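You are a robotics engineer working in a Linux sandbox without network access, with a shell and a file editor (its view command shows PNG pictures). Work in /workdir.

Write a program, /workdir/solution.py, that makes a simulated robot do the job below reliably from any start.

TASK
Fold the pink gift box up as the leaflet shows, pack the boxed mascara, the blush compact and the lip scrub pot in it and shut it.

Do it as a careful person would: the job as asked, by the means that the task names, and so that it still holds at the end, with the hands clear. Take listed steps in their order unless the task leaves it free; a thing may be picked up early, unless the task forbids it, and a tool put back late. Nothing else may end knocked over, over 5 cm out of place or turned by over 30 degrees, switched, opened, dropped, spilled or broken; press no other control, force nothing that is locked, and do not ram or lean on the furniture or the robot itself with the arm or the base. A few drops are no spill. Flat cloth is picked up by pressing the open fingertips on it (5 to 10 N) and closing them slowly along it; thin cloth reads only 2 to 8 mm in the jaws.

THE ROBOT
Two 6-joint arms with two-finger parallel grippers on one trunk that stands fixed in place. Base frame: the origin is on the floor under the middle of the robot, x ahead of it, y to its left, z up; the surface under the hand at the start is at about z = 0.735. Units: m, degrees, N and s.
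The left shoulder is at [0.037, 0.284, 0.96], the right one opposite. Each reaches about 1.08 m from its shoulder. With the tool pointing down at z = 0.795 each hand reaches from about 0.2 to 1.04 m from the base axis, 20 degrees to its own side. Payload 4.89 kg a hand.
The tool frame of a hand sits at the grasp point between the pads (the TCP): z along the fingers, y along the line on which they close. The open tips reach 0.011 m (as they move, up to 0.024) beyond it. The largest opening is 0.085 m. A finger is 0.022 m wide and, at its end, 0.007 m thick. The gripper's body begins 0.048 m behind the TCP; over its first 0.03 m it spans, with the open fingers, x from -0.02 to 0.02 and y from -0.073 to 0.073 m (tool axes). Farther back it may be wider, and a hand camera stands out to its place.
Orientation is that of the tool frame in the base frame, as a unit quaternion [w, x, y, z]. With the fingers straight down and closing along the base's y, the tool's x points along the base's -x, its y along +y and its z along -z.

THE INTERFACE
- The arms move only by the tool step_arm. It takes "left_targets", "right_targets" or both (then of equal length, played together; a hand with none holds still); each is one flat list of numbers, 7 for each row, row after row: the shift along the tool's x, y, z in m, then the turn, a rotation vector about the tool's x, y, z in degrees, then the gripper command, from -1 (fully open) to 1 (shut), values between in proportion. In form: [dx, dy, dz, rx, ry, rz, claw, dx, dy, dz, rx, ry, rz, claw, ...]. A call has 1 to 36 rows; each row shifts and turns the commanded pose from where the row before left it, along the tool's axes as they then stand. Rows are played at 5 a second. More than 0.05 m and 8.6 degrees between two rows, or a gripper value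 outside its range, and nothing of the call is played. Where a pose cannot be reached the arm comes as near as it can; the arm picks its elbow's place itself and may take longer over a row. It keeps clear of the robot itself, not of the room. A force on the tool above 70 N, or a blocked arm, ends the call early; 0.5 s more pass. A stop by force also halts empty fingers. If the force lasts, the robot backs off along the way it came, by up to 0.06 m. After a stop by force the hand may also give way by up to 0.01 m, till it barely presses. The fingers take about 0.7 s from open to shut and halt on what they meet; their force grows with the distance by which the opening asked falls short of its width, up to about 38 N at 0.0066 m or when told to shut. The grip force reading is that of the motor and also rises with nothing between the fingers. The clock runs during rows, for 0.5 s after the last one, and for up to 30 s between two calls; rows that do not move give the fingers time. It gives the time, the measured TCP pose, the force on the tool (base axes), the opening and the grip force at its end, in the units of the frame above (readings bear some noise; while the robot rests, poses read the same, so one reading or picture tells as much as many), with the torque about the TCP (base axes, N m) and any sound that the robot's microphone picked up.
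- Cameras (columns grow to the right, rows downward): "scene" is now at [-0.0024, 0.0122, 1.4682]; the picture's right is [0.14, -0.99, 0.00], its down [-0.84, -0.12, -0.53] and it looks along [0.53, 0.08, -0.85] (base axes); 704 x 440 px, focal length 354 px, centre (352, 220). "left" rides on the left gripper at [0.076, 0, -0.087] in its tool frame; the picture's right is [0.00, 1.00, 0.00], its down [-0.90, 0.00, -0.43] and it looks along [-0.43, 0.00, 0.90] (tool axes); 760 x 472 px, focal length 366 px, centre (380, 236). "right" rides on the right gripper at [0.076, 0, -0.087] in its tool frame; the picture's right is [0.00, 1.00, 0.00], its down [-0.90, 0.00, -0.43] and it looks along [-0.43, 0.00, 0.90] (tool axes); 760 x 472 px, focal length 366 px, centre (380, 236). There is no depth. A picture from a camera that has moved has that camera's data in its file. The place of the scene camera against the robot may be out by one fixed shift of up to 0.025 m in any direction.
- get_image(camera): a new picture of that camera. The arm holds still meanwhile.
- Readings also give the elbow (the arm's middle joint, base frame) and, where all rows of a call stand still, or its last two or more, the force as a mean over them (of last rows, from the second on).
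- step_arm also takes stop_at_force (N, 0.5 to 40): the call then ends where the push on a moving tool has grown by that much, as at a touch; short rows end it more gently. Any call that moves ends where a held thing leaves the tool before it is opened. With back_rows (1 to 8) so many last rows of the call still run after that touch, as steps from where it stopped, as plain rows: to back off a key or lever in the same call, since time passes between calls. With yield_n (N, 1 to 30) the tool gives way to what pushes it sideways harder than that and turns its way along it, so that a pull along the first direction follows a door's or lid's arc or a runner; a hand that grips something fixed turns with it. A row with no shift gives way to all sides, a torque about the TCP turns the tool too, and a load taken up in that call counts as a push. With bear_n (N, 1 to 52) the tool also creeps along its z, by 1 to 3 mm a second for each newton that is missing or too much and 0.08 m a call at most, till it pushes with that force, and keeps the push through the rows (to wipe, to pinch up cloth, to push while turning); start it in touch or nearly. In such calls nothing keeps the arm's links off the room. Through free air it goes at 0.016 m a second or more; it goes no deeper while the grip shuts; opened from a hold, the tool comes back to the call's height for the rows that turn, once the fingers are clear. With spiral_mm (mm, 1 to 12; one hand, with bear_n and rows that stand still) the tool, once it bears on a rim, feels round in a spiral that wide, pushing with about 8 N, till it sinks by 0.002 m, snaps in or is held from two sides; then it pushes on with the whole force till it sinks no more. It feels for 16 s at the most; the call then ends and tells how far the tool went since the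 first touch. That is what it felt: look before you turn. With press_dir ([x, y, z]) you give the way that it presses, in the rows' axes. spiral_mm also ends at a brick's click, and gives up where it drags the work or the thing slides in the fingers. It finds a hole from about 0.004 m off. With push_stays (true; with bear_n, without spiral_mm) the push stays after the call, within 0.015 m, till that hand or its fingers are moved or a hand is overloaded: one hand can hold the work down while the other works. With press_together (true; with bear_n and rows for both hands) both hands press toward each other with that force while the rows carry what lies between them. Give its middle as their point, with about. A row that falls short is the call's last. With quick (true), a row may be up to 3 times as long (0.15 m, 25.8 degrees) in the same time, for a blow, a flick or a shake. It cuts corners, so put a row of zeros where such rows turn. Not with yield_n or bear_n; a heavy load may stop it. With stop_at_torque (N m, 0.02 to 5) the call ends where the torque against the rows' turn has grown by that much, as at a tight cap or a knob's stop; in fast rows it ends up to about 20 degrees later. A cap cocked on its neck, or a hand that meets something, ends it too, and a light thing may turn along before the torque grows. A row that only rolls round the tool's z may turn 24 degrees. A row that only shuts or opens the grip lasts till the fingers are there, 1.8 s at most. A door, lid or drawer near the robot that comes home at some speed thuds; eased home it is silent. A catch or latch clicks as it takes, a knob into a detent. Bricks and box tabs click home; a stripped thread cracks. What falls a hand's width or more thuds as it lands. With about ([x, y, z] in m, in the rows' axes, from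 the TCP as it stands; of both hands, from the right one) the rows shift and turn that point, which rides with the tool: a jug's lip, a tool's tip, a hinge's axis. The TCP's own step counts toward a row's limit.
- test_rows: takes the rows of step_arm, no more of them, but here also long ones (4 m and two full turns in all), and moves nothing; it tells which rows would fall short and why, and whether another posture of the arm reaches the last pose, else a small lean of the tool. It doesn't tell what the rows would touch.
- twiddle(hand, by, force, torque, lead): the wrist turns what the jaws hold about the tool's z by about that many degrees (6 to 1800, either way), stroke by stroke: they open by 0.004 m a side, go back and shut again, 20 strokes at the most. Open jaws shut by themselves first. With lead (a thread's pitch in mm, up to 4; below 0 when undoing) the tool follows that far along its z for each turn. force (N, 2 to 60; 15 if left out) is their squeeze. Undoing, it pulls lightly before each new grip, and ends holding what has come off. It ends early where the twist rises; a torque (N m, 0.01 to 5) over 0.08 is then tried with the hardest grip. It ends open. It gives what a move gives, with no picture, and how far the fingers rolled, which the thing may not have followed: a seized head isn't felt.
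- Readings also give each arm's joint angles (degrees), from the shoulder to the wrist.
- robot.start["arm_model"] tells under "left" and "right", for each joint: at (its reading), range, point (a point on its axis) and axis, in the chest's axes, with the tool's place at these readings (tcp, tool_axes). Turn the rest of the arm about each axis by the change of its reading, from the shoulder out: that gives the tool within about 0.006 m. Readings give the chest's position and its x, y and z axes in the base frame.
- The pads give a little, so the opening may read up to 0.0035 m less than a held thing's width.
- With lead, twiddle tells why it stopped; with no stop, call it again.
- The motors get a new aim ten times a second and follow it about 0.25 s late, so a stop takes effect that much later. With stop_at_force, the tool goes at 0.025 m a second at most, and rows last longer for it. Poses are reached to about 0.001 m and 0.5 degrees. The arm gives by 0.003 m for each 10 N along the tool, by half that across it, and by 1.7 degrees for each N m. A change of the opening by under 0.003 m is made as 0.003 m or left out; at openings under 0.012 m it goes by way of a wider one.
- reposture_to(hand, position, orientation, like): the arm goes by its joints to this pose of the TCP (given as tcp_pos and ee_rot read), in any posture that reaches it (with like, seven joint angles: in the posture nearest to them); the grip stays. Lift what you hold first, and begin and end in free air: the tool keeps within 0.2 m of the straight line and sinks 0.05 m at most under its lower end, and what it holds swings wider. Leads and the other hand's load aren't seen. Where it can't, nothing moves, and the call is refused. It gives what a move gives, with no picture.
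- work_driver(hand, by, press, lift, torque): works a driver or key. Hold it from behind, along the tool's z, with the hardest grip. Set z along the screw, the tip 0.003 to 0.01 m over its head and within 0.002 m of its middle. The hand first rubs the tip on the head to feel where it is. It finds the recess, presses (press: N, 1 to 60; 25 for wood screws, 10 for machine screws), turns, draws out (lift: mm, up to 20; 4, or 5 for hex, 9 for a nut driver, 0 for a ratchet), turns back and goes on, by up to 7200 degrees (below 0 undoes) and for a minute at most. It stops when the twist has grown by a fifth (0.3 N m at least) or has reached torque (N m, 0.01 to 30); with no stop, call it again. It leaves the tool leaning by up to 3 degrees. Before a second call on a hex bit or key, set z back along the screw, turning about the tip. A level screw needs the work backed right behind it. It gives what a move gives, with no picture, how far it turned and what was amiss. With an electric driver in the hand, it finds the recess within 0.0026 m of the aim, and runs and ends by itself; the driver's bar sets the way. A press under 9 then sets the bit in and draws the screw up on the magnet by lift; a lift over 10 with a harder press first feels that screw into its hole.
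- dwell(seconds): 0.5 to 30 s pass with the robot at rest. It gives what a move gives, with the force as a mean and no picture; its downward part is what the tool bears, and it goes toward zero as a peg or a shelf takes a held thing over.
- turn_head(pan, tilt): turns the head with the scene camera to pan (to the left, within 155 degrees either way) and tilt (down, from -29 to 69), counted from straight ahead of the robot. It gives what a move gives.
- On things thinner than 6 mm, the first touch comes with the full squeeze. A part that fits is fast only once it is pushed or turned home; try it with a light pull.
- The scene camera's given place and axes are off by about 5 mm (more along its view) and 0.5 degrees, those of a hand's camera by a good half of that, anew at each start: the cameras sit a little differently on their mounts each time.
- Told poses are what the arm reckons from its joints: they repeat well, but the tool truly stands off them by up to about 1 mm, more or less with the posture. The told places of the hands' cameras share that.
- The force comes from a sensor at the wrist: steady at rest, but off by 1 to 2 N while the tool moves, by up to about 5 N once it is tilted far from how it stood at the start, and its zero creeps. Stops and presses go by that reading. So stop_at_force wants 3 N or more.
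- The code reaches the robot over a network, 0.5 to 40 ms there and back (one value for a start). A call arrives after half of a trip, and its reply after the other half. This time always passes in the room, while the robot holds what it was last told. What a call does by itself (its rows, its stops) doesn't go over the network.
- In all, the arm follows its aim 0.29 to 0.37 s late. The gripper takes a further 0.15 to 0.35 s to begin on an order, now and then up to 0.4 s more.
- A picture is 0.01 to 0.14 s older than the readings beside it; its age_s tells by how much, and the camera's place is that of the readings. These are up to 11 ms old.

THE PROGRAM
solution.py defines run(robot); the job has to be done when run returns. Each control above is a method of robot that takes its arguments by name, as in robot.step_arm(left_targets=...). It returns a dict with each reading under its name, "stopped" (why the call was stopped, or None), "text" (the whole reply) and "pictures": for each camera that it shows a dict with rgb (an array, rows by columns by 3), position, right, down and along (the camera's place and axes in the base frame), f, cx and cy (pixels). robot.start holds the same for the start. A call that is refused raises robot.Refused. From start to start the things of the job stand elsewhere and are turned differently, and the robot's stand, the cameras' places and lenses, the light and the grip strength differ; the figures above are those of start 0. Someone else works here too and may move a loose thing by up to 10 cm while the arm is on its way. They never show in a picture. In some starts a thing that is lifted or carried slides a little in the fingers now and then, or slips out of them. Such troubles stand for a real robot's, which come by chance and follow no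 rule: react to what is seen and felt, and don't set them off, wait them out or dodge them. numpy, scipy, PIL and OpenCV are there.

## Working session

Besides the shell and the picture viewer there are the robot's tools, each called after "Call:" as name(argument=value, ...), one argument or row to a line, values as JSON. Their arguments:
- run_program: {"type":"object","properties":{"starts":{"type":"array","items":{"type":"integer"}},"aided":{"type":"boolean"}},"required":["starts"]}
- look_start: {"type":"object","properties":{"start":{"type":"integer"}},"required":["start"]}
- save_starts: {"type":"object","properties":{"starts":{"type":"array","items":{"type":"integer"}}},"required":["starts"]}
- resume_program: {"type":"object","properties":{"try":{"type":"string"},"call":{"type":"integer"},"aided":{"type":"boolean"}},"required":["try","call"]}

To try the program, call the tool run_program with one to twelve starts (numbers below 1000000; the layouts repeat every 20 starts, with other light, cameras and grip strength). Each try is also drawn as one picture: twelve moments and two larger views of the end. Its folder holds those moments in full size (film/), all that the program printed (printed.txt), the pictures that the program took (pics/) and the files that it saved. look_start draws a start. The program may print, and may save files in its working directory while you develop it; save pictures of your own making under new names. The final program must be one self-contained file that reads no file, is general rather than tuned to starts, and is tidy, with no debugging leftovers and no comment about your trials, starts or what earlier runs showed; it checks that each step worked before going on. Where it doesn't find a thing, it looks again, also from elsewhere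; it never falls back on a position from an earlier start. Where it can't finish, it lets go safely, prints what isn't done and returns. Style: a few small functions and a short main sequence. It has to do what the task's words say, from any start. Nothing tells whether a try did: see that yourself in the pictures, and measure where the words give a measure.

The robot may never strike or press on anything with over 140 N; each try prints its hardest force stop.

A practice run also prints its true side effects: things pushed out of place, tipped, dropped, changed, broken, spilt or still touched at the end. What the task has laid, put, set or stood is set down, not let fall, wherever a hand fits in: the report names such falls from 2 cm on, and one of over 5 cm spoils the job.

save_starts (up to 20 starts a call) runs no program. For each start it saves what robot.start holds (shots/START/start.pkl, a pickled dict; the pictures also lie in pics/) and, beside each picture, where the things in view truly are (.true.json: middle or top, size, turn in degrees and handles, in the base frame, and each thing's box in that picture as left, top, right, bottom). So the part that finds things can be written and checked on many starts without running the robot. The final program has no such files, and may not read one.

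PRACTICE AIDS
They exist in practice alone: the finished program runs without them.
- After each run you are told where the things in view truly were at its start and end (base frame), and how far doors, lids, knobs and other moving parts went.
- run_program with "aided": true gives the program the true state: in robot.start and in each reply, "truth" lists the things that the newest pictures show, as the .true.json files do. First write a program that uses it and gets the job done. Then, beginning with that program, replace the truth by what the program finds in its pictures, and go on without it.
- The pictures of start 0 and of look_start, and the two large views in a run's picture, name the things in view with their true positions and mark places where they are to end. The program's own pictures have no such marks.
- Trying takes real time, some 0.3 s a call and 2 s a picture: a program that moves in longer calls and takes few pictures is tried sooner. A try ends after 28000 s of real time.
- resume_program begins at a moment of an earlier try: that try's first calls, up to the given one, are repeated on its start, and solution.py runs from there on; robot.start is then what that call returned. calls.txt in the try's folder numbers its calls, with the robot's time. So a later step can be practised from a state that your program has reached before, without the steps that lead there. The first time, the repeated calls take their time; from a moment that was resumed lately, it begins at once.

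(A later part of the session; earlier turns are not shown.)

Call:
resume_program(
  try="042_start19",
  call=168,
  aided=true,
)

```text
start 19: the program ran to its end; ended at 415 s after 25 calls; force stops 0; side effects: none; picture: runs/043_start19/film.png
truly, at the start (base frame, m): pink gift box middle [0.432, 0.113, 0.736], turned 10.0 degrees; boxed mascara middle [0.445, -0.16, 0.749], turned 102.0 degrees; pink gift box inside top [0.431, 0.114, 0.738], turned 10.0 degrees; blush compact middle [0.522, -0.163, 0.748], turned 85.0 degrees; lip scrub pot middle [0.593, -0.129, 0.749], turned 106.0 degrees; gift box leaflet middle [0.724, 0.186, 0.868], turned -92.0 degrees; pink gift box right back ear middle [0.522, 0.221, 0.736], turned to 0.0 degrees (shut 90.0, open 0.0); pink gift box right side middle [0.539, 0.132, 0.736], turned to -0.0 degrees (shut 90.0, open 0.0); pink gift box back wall middle [0.415, 0.202, 0.736], turned to -0.0 degrees (shut 90.0, open 0.0); pink gift box right lid wing middle [0.496, 0.308, 0.736], turned to 0.0 degrees (shut 90.0, open 0.0); spares tray middle [0.523, -0.151, 0.743], turned 97.0 degrees; pink gift box lid middle [0.4, 0.287, 0.736], turned to -0.0 degrees (shut 90.0, open 0.0); pink gift box right front ear middle [0.555, 0.041, 0.736], turned to -0.0 degrees (shut 90.0, open 0.0); pink gift box front wall middle [0.448, 0.023, 0.736], turned to -0.0 degrees (shut 90.0, open 0.0); pink gift box wall top middle [0.453, -0.005, 0.736], turned to -0.0 degrees (shut 90.0, open 0.0); pink gift box inner wall middle [0.458, -0.032, 0.736], turned to 0.0 degrees (shut 90.0, open 0.0)
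truly, at the end (base frame, m): pink gift box middle [0.461, 0.083, 0.736], turned 10.0 degrees; boxed mascara middle [0.445, -0.16, 0.749], turned 102.0 degrees; pink gift box inside top [0.46, 0.084, 0.738], turned 10.0 degrees; blush compact middle [0.522, -0.163, 0.748], turned 85.0 degrees; lip scrub pot middle [0.593, -0.129, 0.749], turned 106.0 degrees; pink gift box lid flap middle [0.418, 0.316, 0.777], turned to 85.4 degrees (shut 90.0, open 0.0); pink gift box lid middle [0.429, 0.256, 0.75], turned to -0.0 degrees (shut 90.0, open 0.0); pink gift box back wall middle [0.444, 0.172, 0.739], turned to 6.8 degrees (shut 90.0, open 0.0); pink gift box left back ear middle [0.394, 0.135, 0.761], turned to 90.4 degrees (shut 90.0, open 0.0); pink gift box right back ear middle [0.505, 0.156, 0.761], turned to 88.7 degrees (shut 90.0, open 0.0); pink gift box left lid wing middle [0.332, 0.242, 0.75], turned to 0.2 degrees (shut 90.0, open 0.0); pink gift box right lid wing middle [0.524, 0.277, 0.75], turned to 0.1 degrees (shut 90.0, open 0.0); pink gift box left side middle [0.378, 0.068, 0.761], turned to 90.3 degrees (shut 90.0, open 0.0); pink gift box right side middle [0.543, 0.098, 0.761], turned to 89.7 degrees (shut 90.0, open 0.0); pink gift box wall top middle [0.472, 0.02, 0.786], turned to 90.1 degrees (shut 90.0, open 0.0); pink gift box inner wall middle [0.471, 0.024, 0.761], turned to 89.1 degrees (shut 90.0, open 0.0)
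truly, parts that move: pink gift box right back ear turns from 90 (shut) to 0 (open) degrees: 0 at the start, 0 to 89.2 on the way, 88.7 at the end; pink gift box right side turns from 90 (shut) to 0 (open) degrees: -0 at the start, -0 to 89.7 on the way, 89.7 at the end; pink gift box back wall turns from 90 (shut) to 0 (open) degrees: -0 at the start, -0 to 83.7 on the way, 6.8 at the end; pink gift box right lid wing turns from 90 (shut) to 0 (open) degrees: 0 at the start, 0 to 0.1 on the way, 0.1 at the end; pink gift box lid turns from 90 (shut) to 0 (open) degrees: -0 at the start, -0.3 to 12.9 on the way, -0 at the end; pink gift box right front ear turns from 90 (shut) to 0 (open) degrees: -0 at the start, -0 to -0 on the way, -0 at the end; pink gift box front wall turns from 90 (shut) to 0 (open) degrees: -0 at the start, -0 to 90.5 on the way, 89.4 at the end; pink gift box wall top turns from 90 (shut) to 0 (open) degrees: -0 at the start, -0 to 90.1 on the way, 90.1 at the end
#3 under [ -0.1 258.3  21. ] F [0.3 1.4 0.8] BW=-0 LID=0 FL=21 box[ 0.2 -0. ] 0.0 t0
#4 pinch [ -0.4 259.   19.3] F [-0.5 -1.2  1.4] BW=0 LID=2 FL=32 box[0.5 0.8] 0.1 t0
0.0027
#5 (20, 25) [ -0.3 246.8  78.9] F [-0.3  1.2 -0.3] BW=10 LID=8 FL=24 box[0.8 0.8] 0.0 t3
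#6 (45, 15) [  0.2 202.6 146.2] F [2.2 2.3 0.1] BW=32 LID=13 FL=13 box[1.  0.8] 0.1 t3
#7 (70, 5) [  0.2 133.2 189.4] F [-0.6  2.4  0.5] BW=60 LID=10 FL=3 box[1.  0.8] 0.1 t2
#8 (92, 0) [  0.5  60.8 201. ] F [2.2 0.8 0.1] BW=84 LID=8 FL=-2 box[1.2 0.8] 0.2 t2
#9 down [  0.2 258.7  18.6] F [-1.  -1.8  2.5] BW=1 LID=-0 FL=38 box[1.6 1.1] 0.1 t0
#12 rel [ -0.8 -40.7 138.7] F [ 1.7  1.1 -0.7] LID=0 FL=39 box[0.9 1.2] 0.0 t4
#15 hold [  0.6 164.9   6.8] F [-3.3 -1.3 33.5] BW=5 LID=0 FL=41 box[1.4 2. ] 0.0 t5
#16 rel [ -0.7 299.7  60.8] F [ 0.2  0.4 -0.6] BW=5 LID=0 FL=16 box[1.6 2. ] 0.1 t5
#19 147 [  0.3 224.8  17.4] F [-0.5  2.7  2.8] BW=5 LID=0 FL=144 box[1.6 2. ] 0.1 t5
#22 rel [ -0.1 269.   85.9] F [ 0.1  0.2 -0.5] BW=5 LID=0 FL=85 box[1.6 2. ] 0.1 t5
#24 free [ -0.9 163.5  90.7] F [ 1.6  1.7 -1.4] BW=7 LID=-0 FL=85 box[1.7 1.8] 0.0 t0
```

```bash
cd /workdir; ls; wc -l *.py
```

```text
__pycache__
dev.py
grip.pkl
gripview.py
lib.py
ops.py
pics
reachmap.py
rect.py
runs
shots
solution.py
start0
v
   82 dev.py
   19 gripview.py
   55 lib.py
   78 ops.py
   12 reachmap.py
   13 rect.py
   22 solution.py
  281 total
```

```bash
cd /workdir; cat lib.py dev.py ops.py rect.py; cat solution.py
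```

```text
import numpy as np, json, pickle
from scipy.spatial.transform import Rotation as Rot
from PIL import Image
np.set_printoptions(precision=4,suppress=True,linewidth=200)
def quat2R(q): return Rot.from_quat([q[1],q[2],q[3],q[0]]).as_matrix()
def R2quat(R):
    q=Rot.from_matrix(R).as_quat(); return [q[3],q[0],q[1],q[2]]
def rot(axis,deg):
    a=np.array({'x':[1,0,0],'y':[0,1,0],'z':[0,0,1]}[axis] if isinstance(axis,str) else axis,float)
    return Rot.from_rotvec(a/np.linalg.norm(a)*np.radians(deg)).as_matrix()
DOWN=np.diag([-1.,1,-1])
def claw(w): return float(np.clip(1-2*w/0.085,-1,1))
class Bot:
    def __init__(s,robot):
        s.r=robot; s.last=robot.start
        s.p={h:np.array(s.last[h+'_tcp_pos']) for h in('left','right')}
        s.R={h:quat2R(s.last[h+'_ee_rot']) for h in('left','right')}
        s.g={h:claw(s.last[h+'_gripper_width']) for h in('left','right')}
    def go(s,h,p=None,R=None,g=None,v=0.04,w=7,n=1,**kw):
        p0,R0=s.p[h],s.R[h]
        p=p0 if p is None else np.array(p,float); R=R0 if R is None else R; g=s.g[h] if g is None else g
        rv=Rot.from_matrix(R0.T@R).as_rotvec()
        N=max(n,int(np.ceil(np.linalg.norm(p-p0)/v)),int(np.ceil(np.degrees(np.linalg.norm(rv))/w)))
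        rows=[];Rc=R0
        for i in range(N):
            rows.append(list(Rc.T@(p-p0)/N)+list(np.degrees(rv/N))+[g]); Rc=Rc@Rot.from_rotvec(rv/N).as_matrix()
        for i in range(0,N,36):
            s.last=s.r.step_arm(**{h+'_targets':[float(x) for r in rows[i:i+36] for x in r]},**kw)
            if s.last['stopped']: print('  !',s.last['stopped'][8:100]); break
        s.g[h]=g
        if s.last['stopped']:
            s.p[h]=np.array(s.last[h+'_tcp_pos']); s.R[h]=quat2R(s.last[h+'_ee_rot'])
        else: s.p[h],s.R[h]=p,R
        return s.last

SHORT={'right side':'RS','left side':'LS','right front ear':'RFE','left front ear':'LFE','right back ear':'RBE','left back ear':'LBE','front wall':'FW','wall top':'WT','inner wall':'IW','back wall':'BW','lid':'LID','lid flap':'FL','right lid wing':'RW','left lid wing':'LW'}
def tr(r,tag=''):
    s=''
    for t in r.get('truth',[]):
        n=t['name'].replace('pink gift box ','')
        if n in SHORT: s+=f" {SHORT[n]}={t['now']:.0f}"
        if n=='pink gift box': s=f" box={t['centre']},{t['yaw']},t{t['tilt']}"+s
    print(f"[{tag}]",s)
def st(r,h):
    return f"{h[0]} p={r[h+'_tcp_pos']} F={r[h+'_contact_force']} w={r[h+'_gripper_width']} {'STOP' if r['stopped'] else ''}"
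def extra(r):
    import re
    return [l for l in r['text'].split('\n') if not re.match(r'(left_|right_|chest|head pan|clock|left joints|right joints|stop)',l)] or ''
def truth(r):
    d={}
    for t in r.get('truth',[]):
        n=t['name'].replace('pink gift box ','')
        if n in SHORT: d[SHORT[n]]=t['now']
        else: d[n]=t
    return d
import numpy as np, re
from scipy.spatial.transform import Rotation as Rot
from lib import rot,quat2R,DOWN,truth,extra,SHORT
np.set_printoptions(precision=4,suppress=True,linewidth=200)
TABLE=0.735
def claw(w): return float(np.clip(1-2*w/0.085,-1,1))
def tipz(w): return 0.0235-0.0572+np.sqrt(0.0575**2-(w/2-0.0057)**2)
def unit(v): v=np.array(v,float); return v/np.linalg.norm(v)
def cs(a): return np.cos(np.radians(a)),np.sin(np.radians(a))
class Frame:
    def __init__(s,xy,yaw): s.o=np.array([xy[0],xy[1],TABLE]); s.yaw=yaw; s.R=rot('z',yaw)
    def w(s,q): return s.o+s.R@np.array(q,float)
    def l(s,p): return s.R.T@(np.array(p)-s.o)
FLAT={'pink gift box':(0,0),'right side':(0.1087,0),'left side':(-0.1087,0),'front wall':(0,-0.0912),'back wall':(0,0.0911),'lid':(0,0.1773),'inner wall':(0,-0.1467)}
PIV={'right side':(0.084,0),'left side':(-0.084,0),'front wall':(0,-0.0666),'back wall':(0,0.0666)}
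def true_frame(r):
    A=[];B=[]
    T={t['name'].replace('pink gift box ',''):t for t in r['truth']}
    b=T['pink gift box']; A.append((0,0)); B.append(b['centre'][:2])
    for n,q in PIV.items():
        if n in T: A.append(q); B.append(T[n]['pivot'][:2])
    for n,q in FLAT.items():
        if n in T and 'now' in T[n] and abs(T[n]['centre'][2]-0.7365)<0.001: A.append(q); B.append(T[n]['centre'][:2])
    A=np.array(A)@[1,1j];B=np.array(B)@[1,1j]
    z=np.sum(np.conj(A-A.mean())*(B-B.mean()))+0.01*np.exp(1j*np.radians(b['yaw'])); z/=abs(z); o=B.mean()-z*A.mean()
    return Frame((o.real,o.imag),np.degrees(np.angle(z)))
class Hand:
    def __init__(s,robot,name,log):
        s.r=robot; s.n=name; s.log=log; s.sync(robot.start); s.w=float(np.clip(robot.start[name+'_gripper_width'],0,0.085))
        if s.w>0.084: s.w=0.085
        if s.w<0.002: s.w=0
    def sync(s,r=None):
        r=r or s.log['last']; s.p=np.array(r[s.n+'_tcp_pos']); s.R=quat2R(r[s.n+'_ee_rot'])
    def tip(s,F):
        r=s.log['last']; return F.l(np.array(r[s.n+'_tcp_pos'])+quat2R(r[s.n+'_ee_rot'])[:,2]*tipz(s.w))
    def force(s,F): return F.R.T@s.log['last'][s.n+'_contact_force']
    def call(s,rows,**kw):
        for i in range(0,len(rows),36):
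            r=s.r.step_arm(**{s.n+'_targets':[float(x) for row in rows[i:i+36] for x in row]},**kw); s.log['last']=r; s.log['n']+=1
            if r['stopped'] and 'as much as was asked' not in r['stopped']: print('  !',s.n,r['stopped'][:200])
            if extra(r): print('  >',s.n,str(extra(r))[:300])
            if 'out of reach' in r['text']: raise RuntimeError('reach')
            if r['stopped']: s.sync(r); break
        return r
    def path(s,F,pts,R=None,w=None,v=0.04,turn=8,**kw):
        """pts: tip places in F, or (place,R,w)."""
        rows=[]
        for q in pts:
            Rq,wq=R,w
            if len(q)==3 and np.ndim(q[0]): q,Rq,wq=q
            R1=s.R if Rq is None else F.R@Rq; w1=s.w if wq is None else wq
            t0=s.p+s.R[:,2]*tipz(s.w); t1=F.w(q); rv=Rot.from_matrix(s.R.T@R1).as_rotvec(); w0=s.w
            N=int(max(1,np.ceil(np.linalg.norm(t1-t0)/v),np.ceil(np.degrees(np.linalg.norm(rv))/turn),np.ceil(abs(w1-w0)/0.025)))
            for i in range(1,N+1):
                Rn=s.R@Rot.from_rotvec(rv/N).as_matrix(); s.w=w0+(w1-w0)*i/N
                pn=t0+(t1-t0)*i/N-Rn[:,2]*tipz(s.w)
                rows.append([*(s.R.T@(pn-s.p)),*np.degrees(rv/N),claw(s.w)]); s.p,s.R=pn,Rn
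        return s.call(rows,**kw)
    def go(s,F,q,R=None,w=None,**kw): return s.path(F,[q],R,w,**kw)
    def shift(s,F,d,**kw): return s.go(F,F.l(s.p+s.R[:,2]*tipz(s.w))+d,**kw)
    def bear(s,F,d,force,steps=((0,0,0),)*3):
        rows=[[*(s.R.T@F.R@np.array(q,float)),0,0,0,claw(s.w)] for q in steps]
        r=s.call(rows,bear_n=force,press_dir=[float(x) for x in s.R.T@F.R@unit(d)],push_stays=True)
        s.p=np.array(r[s.n+'_tcp_pos']); return r
def pose(cam,*tilts):
    """Fingers down, camera toward the heading cam (deg), then leaning by (heading,deg) pairs."""
    R=rot('z',cam-180)@DOWN
    for h,a in tilts: c,s=cs(h); R=rot([-s,c,0],a)@R
    return R
def setup(robot):
    log={'last':robot.start,'n':0}
    return Hand(robot,'left',log),Hand(robot,'right',log),log
def show(tag,h,F,keys=''):
    t=truth(h.log['last']); b=t.get('pink gift box')
    s=' '.join(f"{k}={t[k]:.0f}" for k in keys.split() if k in t)
    bx=''
    if b: G=true_frame(h.log['last']); bx=f"box{(F.l(G.o)[:2]*1000).round(1)} {G.yaw-F.yaw:.1f} t{b['tilt']}"
    print(f"#{h.log['n']} {tag}",(h.tip(F)*1000).round(1),'F',h.force(F).round(1),s,bx)
def snap(h,cam=None):
    r=h.r.get_image(camera=cam or h.n); h.log['n']+=1
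    if 'truth' in r: h.log['last']=dict(h.log['last'],truth=r['truth'])
    return r['pictures'][cam or h.n]
from dev import *
Z=np.array([0,0,1.])
def hold(h,F,q,R,w,force):
    h.path(F,[[q[0],q[1],0.09]],R,w)
    h.go(F,[q[0],q[1],0.012],v=0.03)
    h.bear(F,-Z,force,[(0,0,0)]*6)
def release(h,F,up=0.08):
    h.shift(F,[0,0,0.02],v=0.01); h.sync(); h.shift(F,[0,0,up])
def pry(h,F,hinge,out,length,R,top=48,force=13,keys='',show=lambda *a:None):
    """hinge: point on the crease, out: unit vector toward the free edge."""
    hinge=np.array(hinge,float); out=np.array(out,float)
    start=hinge+out*(length+0.0065+0.005)
    h.path(F,[start+Z*0.08],R,0); h.go(F,start+Z*0.012,v=0.03)
    h.go(F,start-Z*0.002,v=0.0007,stop_at_force=3); show('touch',h,F,keys)
    h.shift(F,-out*0.004-Z*0.0003,v=0.001)
    for i in range(3):
        h.bear(F,-out,force); show('bear',h,F,keys)
        if h.force(F)@out>0.65*force: break
    arc=lambda a: length*(out*cs(a)[0]+Z*cs(a)[1])
    for a in range(0,top,12):
        h.bear(F,-arc(a+4),force,[arc(a+k+3)-arc(a+k) for k in range(0,12,3)]); show('up',h,F,keys)
    h.shift(F,out*0.025,v=0.006); h.sync(); globals()['show']('off',h,F,keys)
def low(R):
    """height of the tip's middle over its lowest corner, closed fingers"""
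    return abs(R[2,0])*0.011+abs(R[2,1])*0.0065
def wait(h,t): h.log['last']=h.r.dwell(seconds=t); h.log['n']+=1
def fold_over(h,F,hinge,out,length,R,keys='',side=np.zeros(3),end=167,r=0.03,t=8):
    hinge=np.array(hinge,float); out=np.array(out,float); z0=low(R)+0.001; k=length/0.0495
    P=lambda x,z,y=0: hinge+out*x+Z*(z+z0)+side*y
    at=lambda a: P(r*cs(a)[0]+0.0015*cs(a)[1]+0.0065,0.0005+r*cs(a)[1]-0.0015*cs(a)[0],1)
    h.path(F,[P(length+0.02,0.03),P(length+0.016,0.0)],R,0,v=0.015)
    h.path(F,[P(0.045*k+0.0125,0.001),P(0.038*k+0.0125,0.016*k),P(0.025*k+0.0125,0.027*k,0.5),P(0.008+0.0125,0.03*k,1),P(0.0125,0.03*k,1),at(110),at(130)],v=0.005); h.path(F,[at(145),at(end)],v=0.002); show(end,h,F,keys)
    wait(h,t)
    h.path(F,[at(a) for a in (150,130,110,90,75)],v=0.006); h.path(F,[P(0.03,0.04,1),P(0.03,0.085,1)],v=0.02); show('rel',h,F,keys)
def fold_ear(h,F,sx,sy,R,keys,end=155,z=0.024,r=0.038):
    def at(a,gap=0.015):
        c,s=cs(a); inward=r*s-gap*c; along=r*c+gap*s
        return np.array([sx*(0.084+0.003-inward),sy*(0.0633+along),z])
    h.path(F,[at(0,0.026)+Z*0.07,at(0,0.026)],R,0,v=0.025)
    h.path(F,[at(a) for a in np.linspace(0,end,12)],v=0.008); show(end,h,F,keys)
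    wait(h,8)
    h.path(F,[at(end-20),at(end-45),at(end-45)+Z*0.07],v=0.012); show('rel',h,F,keys)
def reach(R,n):
    """how far the closed fingertip stands out from its middle along n"""
    return abs(n@R[:,0])*0.011+abs(n@R[:,1])*0.0065
def ear(h,F,sx,sy,keys,end=154,z=0.007,r=0.044,t=7,verbose=False):
    def at(a,gap=0.0,up=0):
        c,s=cs(a); along=np.array([-sx*s,sy*c,0]); n=np.array([sx*c,sy*s,0])
        R=pose(180 if sy<0 else 270-sx*(90-max(a,0)),(90*sy,25 if sy<0 else 9*max(s,0)),(0,sx*min(0,14*c)))
        lift=np.interp(a,[0,45,90,150],[0,0.003,0.002,0])
        return (np.array([sx*0.084,sy*0.0633,0])+along*r+n*(0.0015+reach(R,n)+gap)+Z*(z+up+low(R)+lift),R,0)
    h.path(F,[(np.array([0,0.03*sy,0.11]),pose(-90),0),at(-42,0.008,0.08),at(-42,0.008)],v=0.025)
    for a0,a1 in ((-42,0),(0,30),(30,60),(60,90),(90,120),(120,end)):
        h.path(F,[at(a) for a in np.linspace(a0,a1,4)[1:]],v=0.008)
        if verbose: show(a1,h,F,keys)
    wait(h,t)
    h.path(F,[at(a) for a in (end-20,end-40,end-60,end-80)]+[at(end-80,0.004,0.07)],v=0.015); show('rel',h,F,keys)
def nudge(h,F,sx,keys):
    R=pose(180,(-90,20))
    h.path(F,[[sx*0.112,-0.02,0.09],[sx*0.112,-0.02,0.036]],R,0,v=0.025)
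    h.path(F,[[sx*0.0955,-0.02,0.036]],v=0.003); show('nudge',h,F,keys)
    h.path(F,[[sx*0.108,-0.02,0.036],[sx*0.108,-0.02,0.1]],v=0.02); show('rel',h,F,keys)
def chain(phi,psi,d):
    """point on the inner wall's outer face and that face's normal"""
    e=lambda a: np.array([0,-cs(a)[0],cs(a)[1]])
    n=-e(phi+psi+90)
    return np.array([0,-0.0666,0.0015])+0.049*e(phi)+0.007*e(phi+psi/2)+d*e(phi+psi)+0.0015*n,n
def roll_pose(phi,psi,lean,w=None,d=0.034,cam=180):
    R=pose(cam,(-90,lean)); c,n=chain(phi,psi,d); e=np.array([0,cs(lean)[0],cs(lean)[1]])
    A=c+n*abs(n@e)*0.00325
    if w is None:
        m=np.array([0,-cs(phi)[1],-cs(phi)[0]])
        w=((A-np.array([0,-0.0666,0.0015]))@m-0.0015)/(e@m)-0.00325
    return (A-e*(0.00325+w/2),R,w)
def lid_pose(b,l,lean,d=0.10,gap=0.0,cam=180):
    e=lambda a: np.array([0,cs(a)[0],cs(a)[1]])
    R=pose(cam,(90,lean)); n=e(b+l-90)
    return (np.array([0,0.0666,0.0015])+0.049*e(b)+d*e(b+l)+n*(0.0015+reach(R,n)+gap),R,0)
import numpy as np, json, cv2
from PIL import Image
def load(path):
    d=json.load(open(path+'.json')); d['rgb']=np.array(Image.open(path+'.png').convert('RGB')); return d
def proj(pic,P):
    d=np.asarray(P)-pic['position']; z=d@np.array(pic['along'])
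    return np.stack([pic['cx']+pic['f']*(d@np.array(pic['right']))/z,pic['cy']+pic['f']*(d@np.array(pic['down']))/z],-1)
def rectify(pic,c,yaw,xr,yr,res,z):
    a=np.radians(yaw); R=np.array([[np.cos(a),-np.sin(a)],[np.sin(a),np.cos(a)]])
    X,Y=np.meshgrid(np.arange(xr[0],xr[1],res),np.arange(yr[0],yr[1],res),indexing='ij')
    P=np.concatenate([np.stack([X,Y],-1)@R.T+c[:2],np.full(X.shape+(1,),z)],-1)
    uv=proj(pic,P).astype(np.float32)-0.5
    return cv2.remap(pic['rgb'],uv[...,0],uv[...,1],cv2.INTER_CUBIC)
import sys; sys.path.insert(0,'/workdir')
from ops import *
def run(robot):
    L,R,log=setup(robot); snap(R,'scene'); F=true_frame(log['last'])
    now=lambda: true_frame(log['last'])
    A='BW LID FL'
    RR=pose(-90,(-90,22)); RL=pose(90,(90,22))
    R.bear(F,-Z,25)
    def grip(a,f,w,up=0.026):
        e=lambda a: np.array([0,cs(a)[0],cs(a)[1]])
        return (np.array([0,0.0666,0.0015])+0.1724*e(a)+up*e(a+f),pose(180,(-90,a+f-90)),w)
    P=pose(180,(90,55))
    L.path(F,[([0,0.285,0.05],P,0.03),([0,0.285,0.021],P,0.03),([0,0.258,0.021],P,0.03)],v=0.012); show('under',L,F,A)
    L.path(F,[grip(1,34,0.015),grip(1,34,0),grip(1,34,0),grip(1,34,0)]); show('pinch',L,F,A); print(log['last']['left_gripper_width'])
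    for k in ((20,25),(45,15),(70,5),(92,0)):
        L.path(F,[grip(*k,0)] if k[0]==20 else [grip(k[0]-12,k[1]+5,0),grip(*k,0)],v=0.012); show(k,L,F,A)
    L.path(F,[grip(a,f,0) for a,f in ((80,5),(65,10),(50,15),(35,20),(20,30),(10,35),(0,40))],v=0.012); show('down',L,F,A); wait(L,3)
    R.path(F,[[0,-0.063,0.06],[0,-0.055,0.085],[0,-0.04,0.115],[0,-0.04,0.15]],v=0.008); snap(R,'scene'); show('rel',R,F,A)
    hold(R,F,[0,0.165],RR,0,35); show('hold',R,F,A)
    L.path(F,[grip(0,45,0.02)]*3+[grip(0,45,0.02,0.06),([0,0.30,0.06],pose(180),0)],v=0.012); show('rel',L,F,A); L.sync()
    fold_over(L,F,[0,0.239,0],[0,1,0],0.040,pose(180),A,r=0.026,end=147)
    release(R,F); show('free',R,F,A); snap(R,'scene')
```

```bash
cd /workdir; ls runs | tail -50 | tr '\n' ' '; for r in 027 028 029 039 042; do echo "=== $r"; cat runs/${r}_start*/solution.py; done
```

```text
002_start0 003_start19 004_start19 005_start19 006_start19 007_start19 008_start19 009_start19 010_start19 011_start19 012_start19 013_start19 014_start19 015_start19 016_start19 017_start19 018_start19 019_start19 020_start19 021_start19 022_start19 023_start19 024_start19 025_start19 026_start19 027_start19 028_start19 029_start19 030_start19 031_start19 032_start19 033_start19 034_start19 035_start19 036_start19 037_start19 038_start19 039_start19 040_start1 040_start13 040_start2 040_start21 040_start33 040_start39 041_start19 042_start19 043_start19 === 027
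import sys; sys.path.insert(0,'/workdir')
from ops import *
def run(robot):
    L,R,log=setup(robot); F=true_frame(robot.start)
    A='LS RS LFE RFE LBE RBE FW WT IW BW'
    now=lambda: true_frame(log['last'])
    RR=pose(-90,(-90,22)); RL=pose(90,(90,22))
    hold(L,F,[0,0.02],RL,0,35); snap(L); show('hold',L,F)
    for sx,k in((-1,'LS LFE'),(1,'RS RFE')):
        out=np.array([sx,0,0.]); 
        pry(R,now(),[sx*0.084,0.01,0],out,0.0495,RR,keys=k)
        fold_over(R,now(),[sx*0.084,0.0,0],out,0.0495,RR,k,side=np.array([0,-0.03,0]))
    for sx,sy,k in((1,-1,'RS RFE'),(-1,-1,'LS LFE')): ear(R,now(),sx,sy,k,verbose=sx>0)
    release(L,F); hold(L,now(),[0,0.2],pose(180,(90,25),(0,8)),0,25); snap(R,'scene')
    for sx,sy,k in((-1,1,'LS LBE'),(1,1,'RS RBE')): ear(R,now(),sx,sy,k,verbose=sx>0)
    R.path(now(),[([0,0,0.12],pose(-90),0)])
    nudge(R,now(),1,'RS'); nudge(R,now(),-1,'LS')
    R.path(now(),[([0,-0.15,0.1],pose(180),0)]); release(L,F)
    hold(L,now(),[0,0.035],pose(180,(90,30)),0,8); L.bear(F,-Z,8,[(0,0.003,0)]*10); L.bear(F,-Z,35); snap(R,'scene'); show('held',L,F,A)
    pry(R,now(),[0,-0.119,0],[0,-1,0],0.052,pose(180),keys='FW WT IW')
    F=now(); P=pose(180,(-90,20)); A='LS RS LFE RFE FW WT IW'
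    R.path(F,[([0,-0.19,0.035],P,0),([0,-0.188,0.0035],P,0)],v=0.012)
    R.path(F,[[0,-0.172,0.0035],[0,-0.162,0.018],[0,-0.151,0.038]],v=0.005); show('k2',R,F,A)
    for k in [(30,45,25,0),(50,65,32,0.02),(65,80,35,0.036),(80,100,30,None),(90,115,20,None),(90,135,12,None),(90,150,8,None),(90,165,3,None),(90,178,0,None)]:
        R.path(F,[roll_pose(*k)],v=0.004,turn=2); show(k,R,F,A)
        if np.linalg.norm(R.force(F))>25: return
    R.path(F,[roll_pose(90,180,0,0.01)[:2]+(0.004,)]); wait(R,2); show('pinch',R,F,A); print(log['last']['right_gripper_width'])
    R.shift(F,[0,0,0],w=0.03); R.shift(F,[0,0,0.07]); R.shift(F,[0,-0.03,0.03]); show('rel',R,F,A); snap(R)
=== 028
import sys; sys.path.insert(0,'/workdir')
from ops import *
def run(robot):
    L,R,log=setup(robot); snap(R,'scene'); F=true_frame(log['last']); snap(R)
    A='LS RS LFE RFE FW WT IW'
    p=R.tip(F); R.w=0.004; p=F.l(R.p+R.R[:,2]*tipz(R.w))
    for lean in (3,6,9,12,15,18,12,6,0):
        R.path(F,[([0,-0.0605,p[2]+0.008*np.radians(lean)],pose(180,(-90,lean)),0.004)],v=0.002,turn=1); show(lean,R,F,A); print('   ',log['last']['right_gripper_width'],log['last']['right_grasp_force'])
    R.shift(F,[0,0,0],w=0.03); R.shift(F,[0,0,0.07]); R.shift(F,[0,-0.03,0.03]); show('rel',R,F,A); snap(R)
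=== 029
import sys; sys.path.insert(0,'/workdir')
from ops import *
def run(robot):
    L,R,log=setup(robot); snap(R,'scene'); F=true_frame(log['last'])
    now=lambda: true_frame(log['last'])
    A='LS RS FW WT IW'
    RR=pose(-90,(-90,22)); RL=pose(90,(90,22))
    R.path(F,[[0,-0.061,0.075],[0,-0.061,0.06]],pose(180),0,v=0.02)
    for f in (5,12,25):
        R.bear(F,-Z,f,[(0,0,0)]*8); show(f,R,F,A)
    print(log['last']['text'][-600:])
    release(R,F); show('rel',R,F,A); R.go(F,[0,-0.12,0.13],RR)
    release(L,F); hold(L,now(),[0,0.21],RL,0,8); L.bear(F,-Z,8,[(0.001,-0.004,0)]*20); L.bear(F,-Z,35); snap(R,'scene')
    for sx,k in((-1,'LW'),(1,'RW')):
        out=np.array([sx,0,0.]); F=now()
        R.go(F,[sx*0.13,0.17,0.11],RR)
        pry(R,F,[sx*0.0793,0.19,0],out,0.0412,RR,keys=k+' LID BW')
        fold_over(R,now(),[sx*0.0793,0.19,0],out,0.0412,RR,k+' LID BW',side=np.array([0,-0.01,0]),r=0.026,end=172)
    F=now(); R.go(F,[0.05,0.1,0.12]); release(L,F); L.go(F,[0,0.3,0.1],pose(180))
    hold(R,now(),[0,0.165],RR,0,35); snap(R,'scene')
    pry(L,now(),[0,0.239,0],[0,1,0],0.040,pose(180),keys='FL LID BW')
    fold_over(L,now(),[0,0.239,0],[0,1,0],0.040,pose(180),'FL LID BW LW RW',r=0.026,end=172); snap(L)
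=== 039
import sys; sys.path.insert(0,'/workdir')
from ops import *
def run(robot):
    L,R,log=setup(robot); snap(R,'scene'); F=true_frame(log['last'])
    now=lambda: true_frame(log['last'])
    A='BW LID FL LW RW'
    fold_over(L,now(),[0,0.239,0],[0,1,0],0.040,pose(180),'FL LID BW LW RW',r=0.026,end=147)
    release(R,F); P=pose(-90,(-90,12))
    R.path(F,[[0,-0.0665,0.12],[0,-0.0665,0.06]],P,0,v=0.02); R.bear(F,-Z,25,[(0,0,0)]*8); snap(R,'scene'); show('hold',R,F,A)
    F=now()
    def grip(a,f,w,up=0.018):
        e=lambda a: np.array([0,cs(a)[0],cs(a)[1]])
        return (np.array([0,0.0666,0.0015])+0.1724*e(a)+up*e(a+f),pose(180,(-90,a+f-90)),w)
    L.path(F,[grip(0,88,0.03,0.08),grip(0,88,0.03)],v=0.02); L.path(F,[grip(0,88,0)]*4)
    L.path(F,[grip(a,85,0) for a in (10,20,30,42)],v=0.008); show('lift',L,F,A); wait(L,3)
    L.path(F,[grip(a,95,0) for a in (30,22,14)],v=0.008); L.path(F,[grip(14,90,0.02)]*3); L.path(F,[grip(14,90,0.02,0.06)],v=0.01); show('rel',L,F,A)
    L.sync()
    L.path(F,[([0,0.27,0.13],pose(180,(90,20)),0),([0,0.27,0.05],pose(180,(90,50)),0),([0,0.25,0.012],pose(180,(90,50)),0),([0,0.225,0.012],pose(180,(90,50)),0)],v=0.015)
    L.path(F,[lid_pose(*k) for k in ((20,0,50,0.108),(35,0,50,0.108),(60,0,40,0.105),(90,0,35,0.105),(90,10,35))],v=0.008); show('up',L,F,A)
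    wait(L,5); snap(R,'scene')
    L.path(F,[lid_pose(*k) for k in ((90,25,35),(90,40,40),(90,50,40))],v=0.008); show('60',L,F,A)
    for l in (55,60,65,70,74,78,81):
        L.path(F,[lid_pose(90,l,40)],v=0.003,stop_at_force=14); show(l,L,F,A)
    R.shift(F,[0,0,0.009],v=0.003); R.sync(); show('up',L,F,A); R.path(F,[([0,-0.088,0.06],pose(-90,(-90,25)),0),[0,-0.088,0.035],[0,-0.079,0.035]],v=0.01); show('off',L,F,A)
    L.bear(F,-Z,8,[(0,0,0)]*14); show(8,L,F,A)
    for i in range(3): L.bear(F,-Z,8,[(0,-0.001,0)]*4); show('fwd',L,F,A)
    wait(L,8); show('w',R,F,A)
    L.shift(F,[0,0,0.012],v=0.001); show('rel',L,F,A); release(L,F); R.shift(F,[0,-0.03,0.03]); wait(L,10); snap(R); show('rel',L,F,A+' WT IW')
=== 042
import sys; sys.path.insert(0,'/workdir')
from ops import *
def run(robot):
    L,R,log=setup(robot); snap(R,'scene'); F=true_frame(log['last'])
    now=lambda: true_frame(log['last'])
    A='BW LID FL'
    RR=pose(-90,(-90,22)); RL=pose(90,(90,22))
    release(L,F); L.go(F,[0,0.29,0.1],pose(180))
    hold(R,now(),[0,0.165],RR,0,35); snap(R,'scene')
    pry(L,now(),[0,0.239,0],[0,1,0],0.040,pose(180),keys=A)
    release(R,F); F=now()
    R.path(F,[[0,-0.065,0.12],[0,-0.065,0.06]],pose(-90,(-90,12)),0,v=0.02); R.bear(F,-Z,25,[(0,0,0)]*8); snap(R,'scene'); show('hold',R,F,A)
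    L.path(F,[([0,0.30,0.04],pose(180,(90,50)),0),([0,0.29,0.007],pose(180,(90,50)),0),([0,0.268,0.007],pose(180,(90,50)),0)],v=0.015); show('under',L,F,A)
    for k in ((20,0,50,0.15),(35,0,50,0.15),(60,0,45,0.145),(85,0,35,0.14),(90,8,35,0.14)):
        L.path(F,[lid_pose(*k)],v=0.008); show(k,L,F,A)
    wait(L,2); L.path(F,[lid_pose(b,0,40,0.145) for b in (80,65,50,40)]+[([0,0.27,0.14],pose(180,(90,35)),0),([0,0.25,0.22],pose(180,(90,22)),0),([0,0.12,0.2],RL,0)],v=0.012); snap(R,'scene'); show('rel',L,F,A)
    for b in (60,45,30,15,3):
        c,s=cs(b); L.path(F,[np.array([0,0.0666,0.0015])+0.14*np.array([0,c,s])+0.009*np.array([0,-s,c])],v=0.01); show(b,L,F,A)
    L.bear(F,-Z,35,[(0,0,0)]*6); wait(L,5); show('flat',L,F,A)
    R.path(F,[[0,-0.063,0.06],[0,-0.055,0.085],[0,-0.04,0.115],[0,-0.04,0.15]],v=0.005); snap(R,'scene'); show('rel',R,F,A)
```

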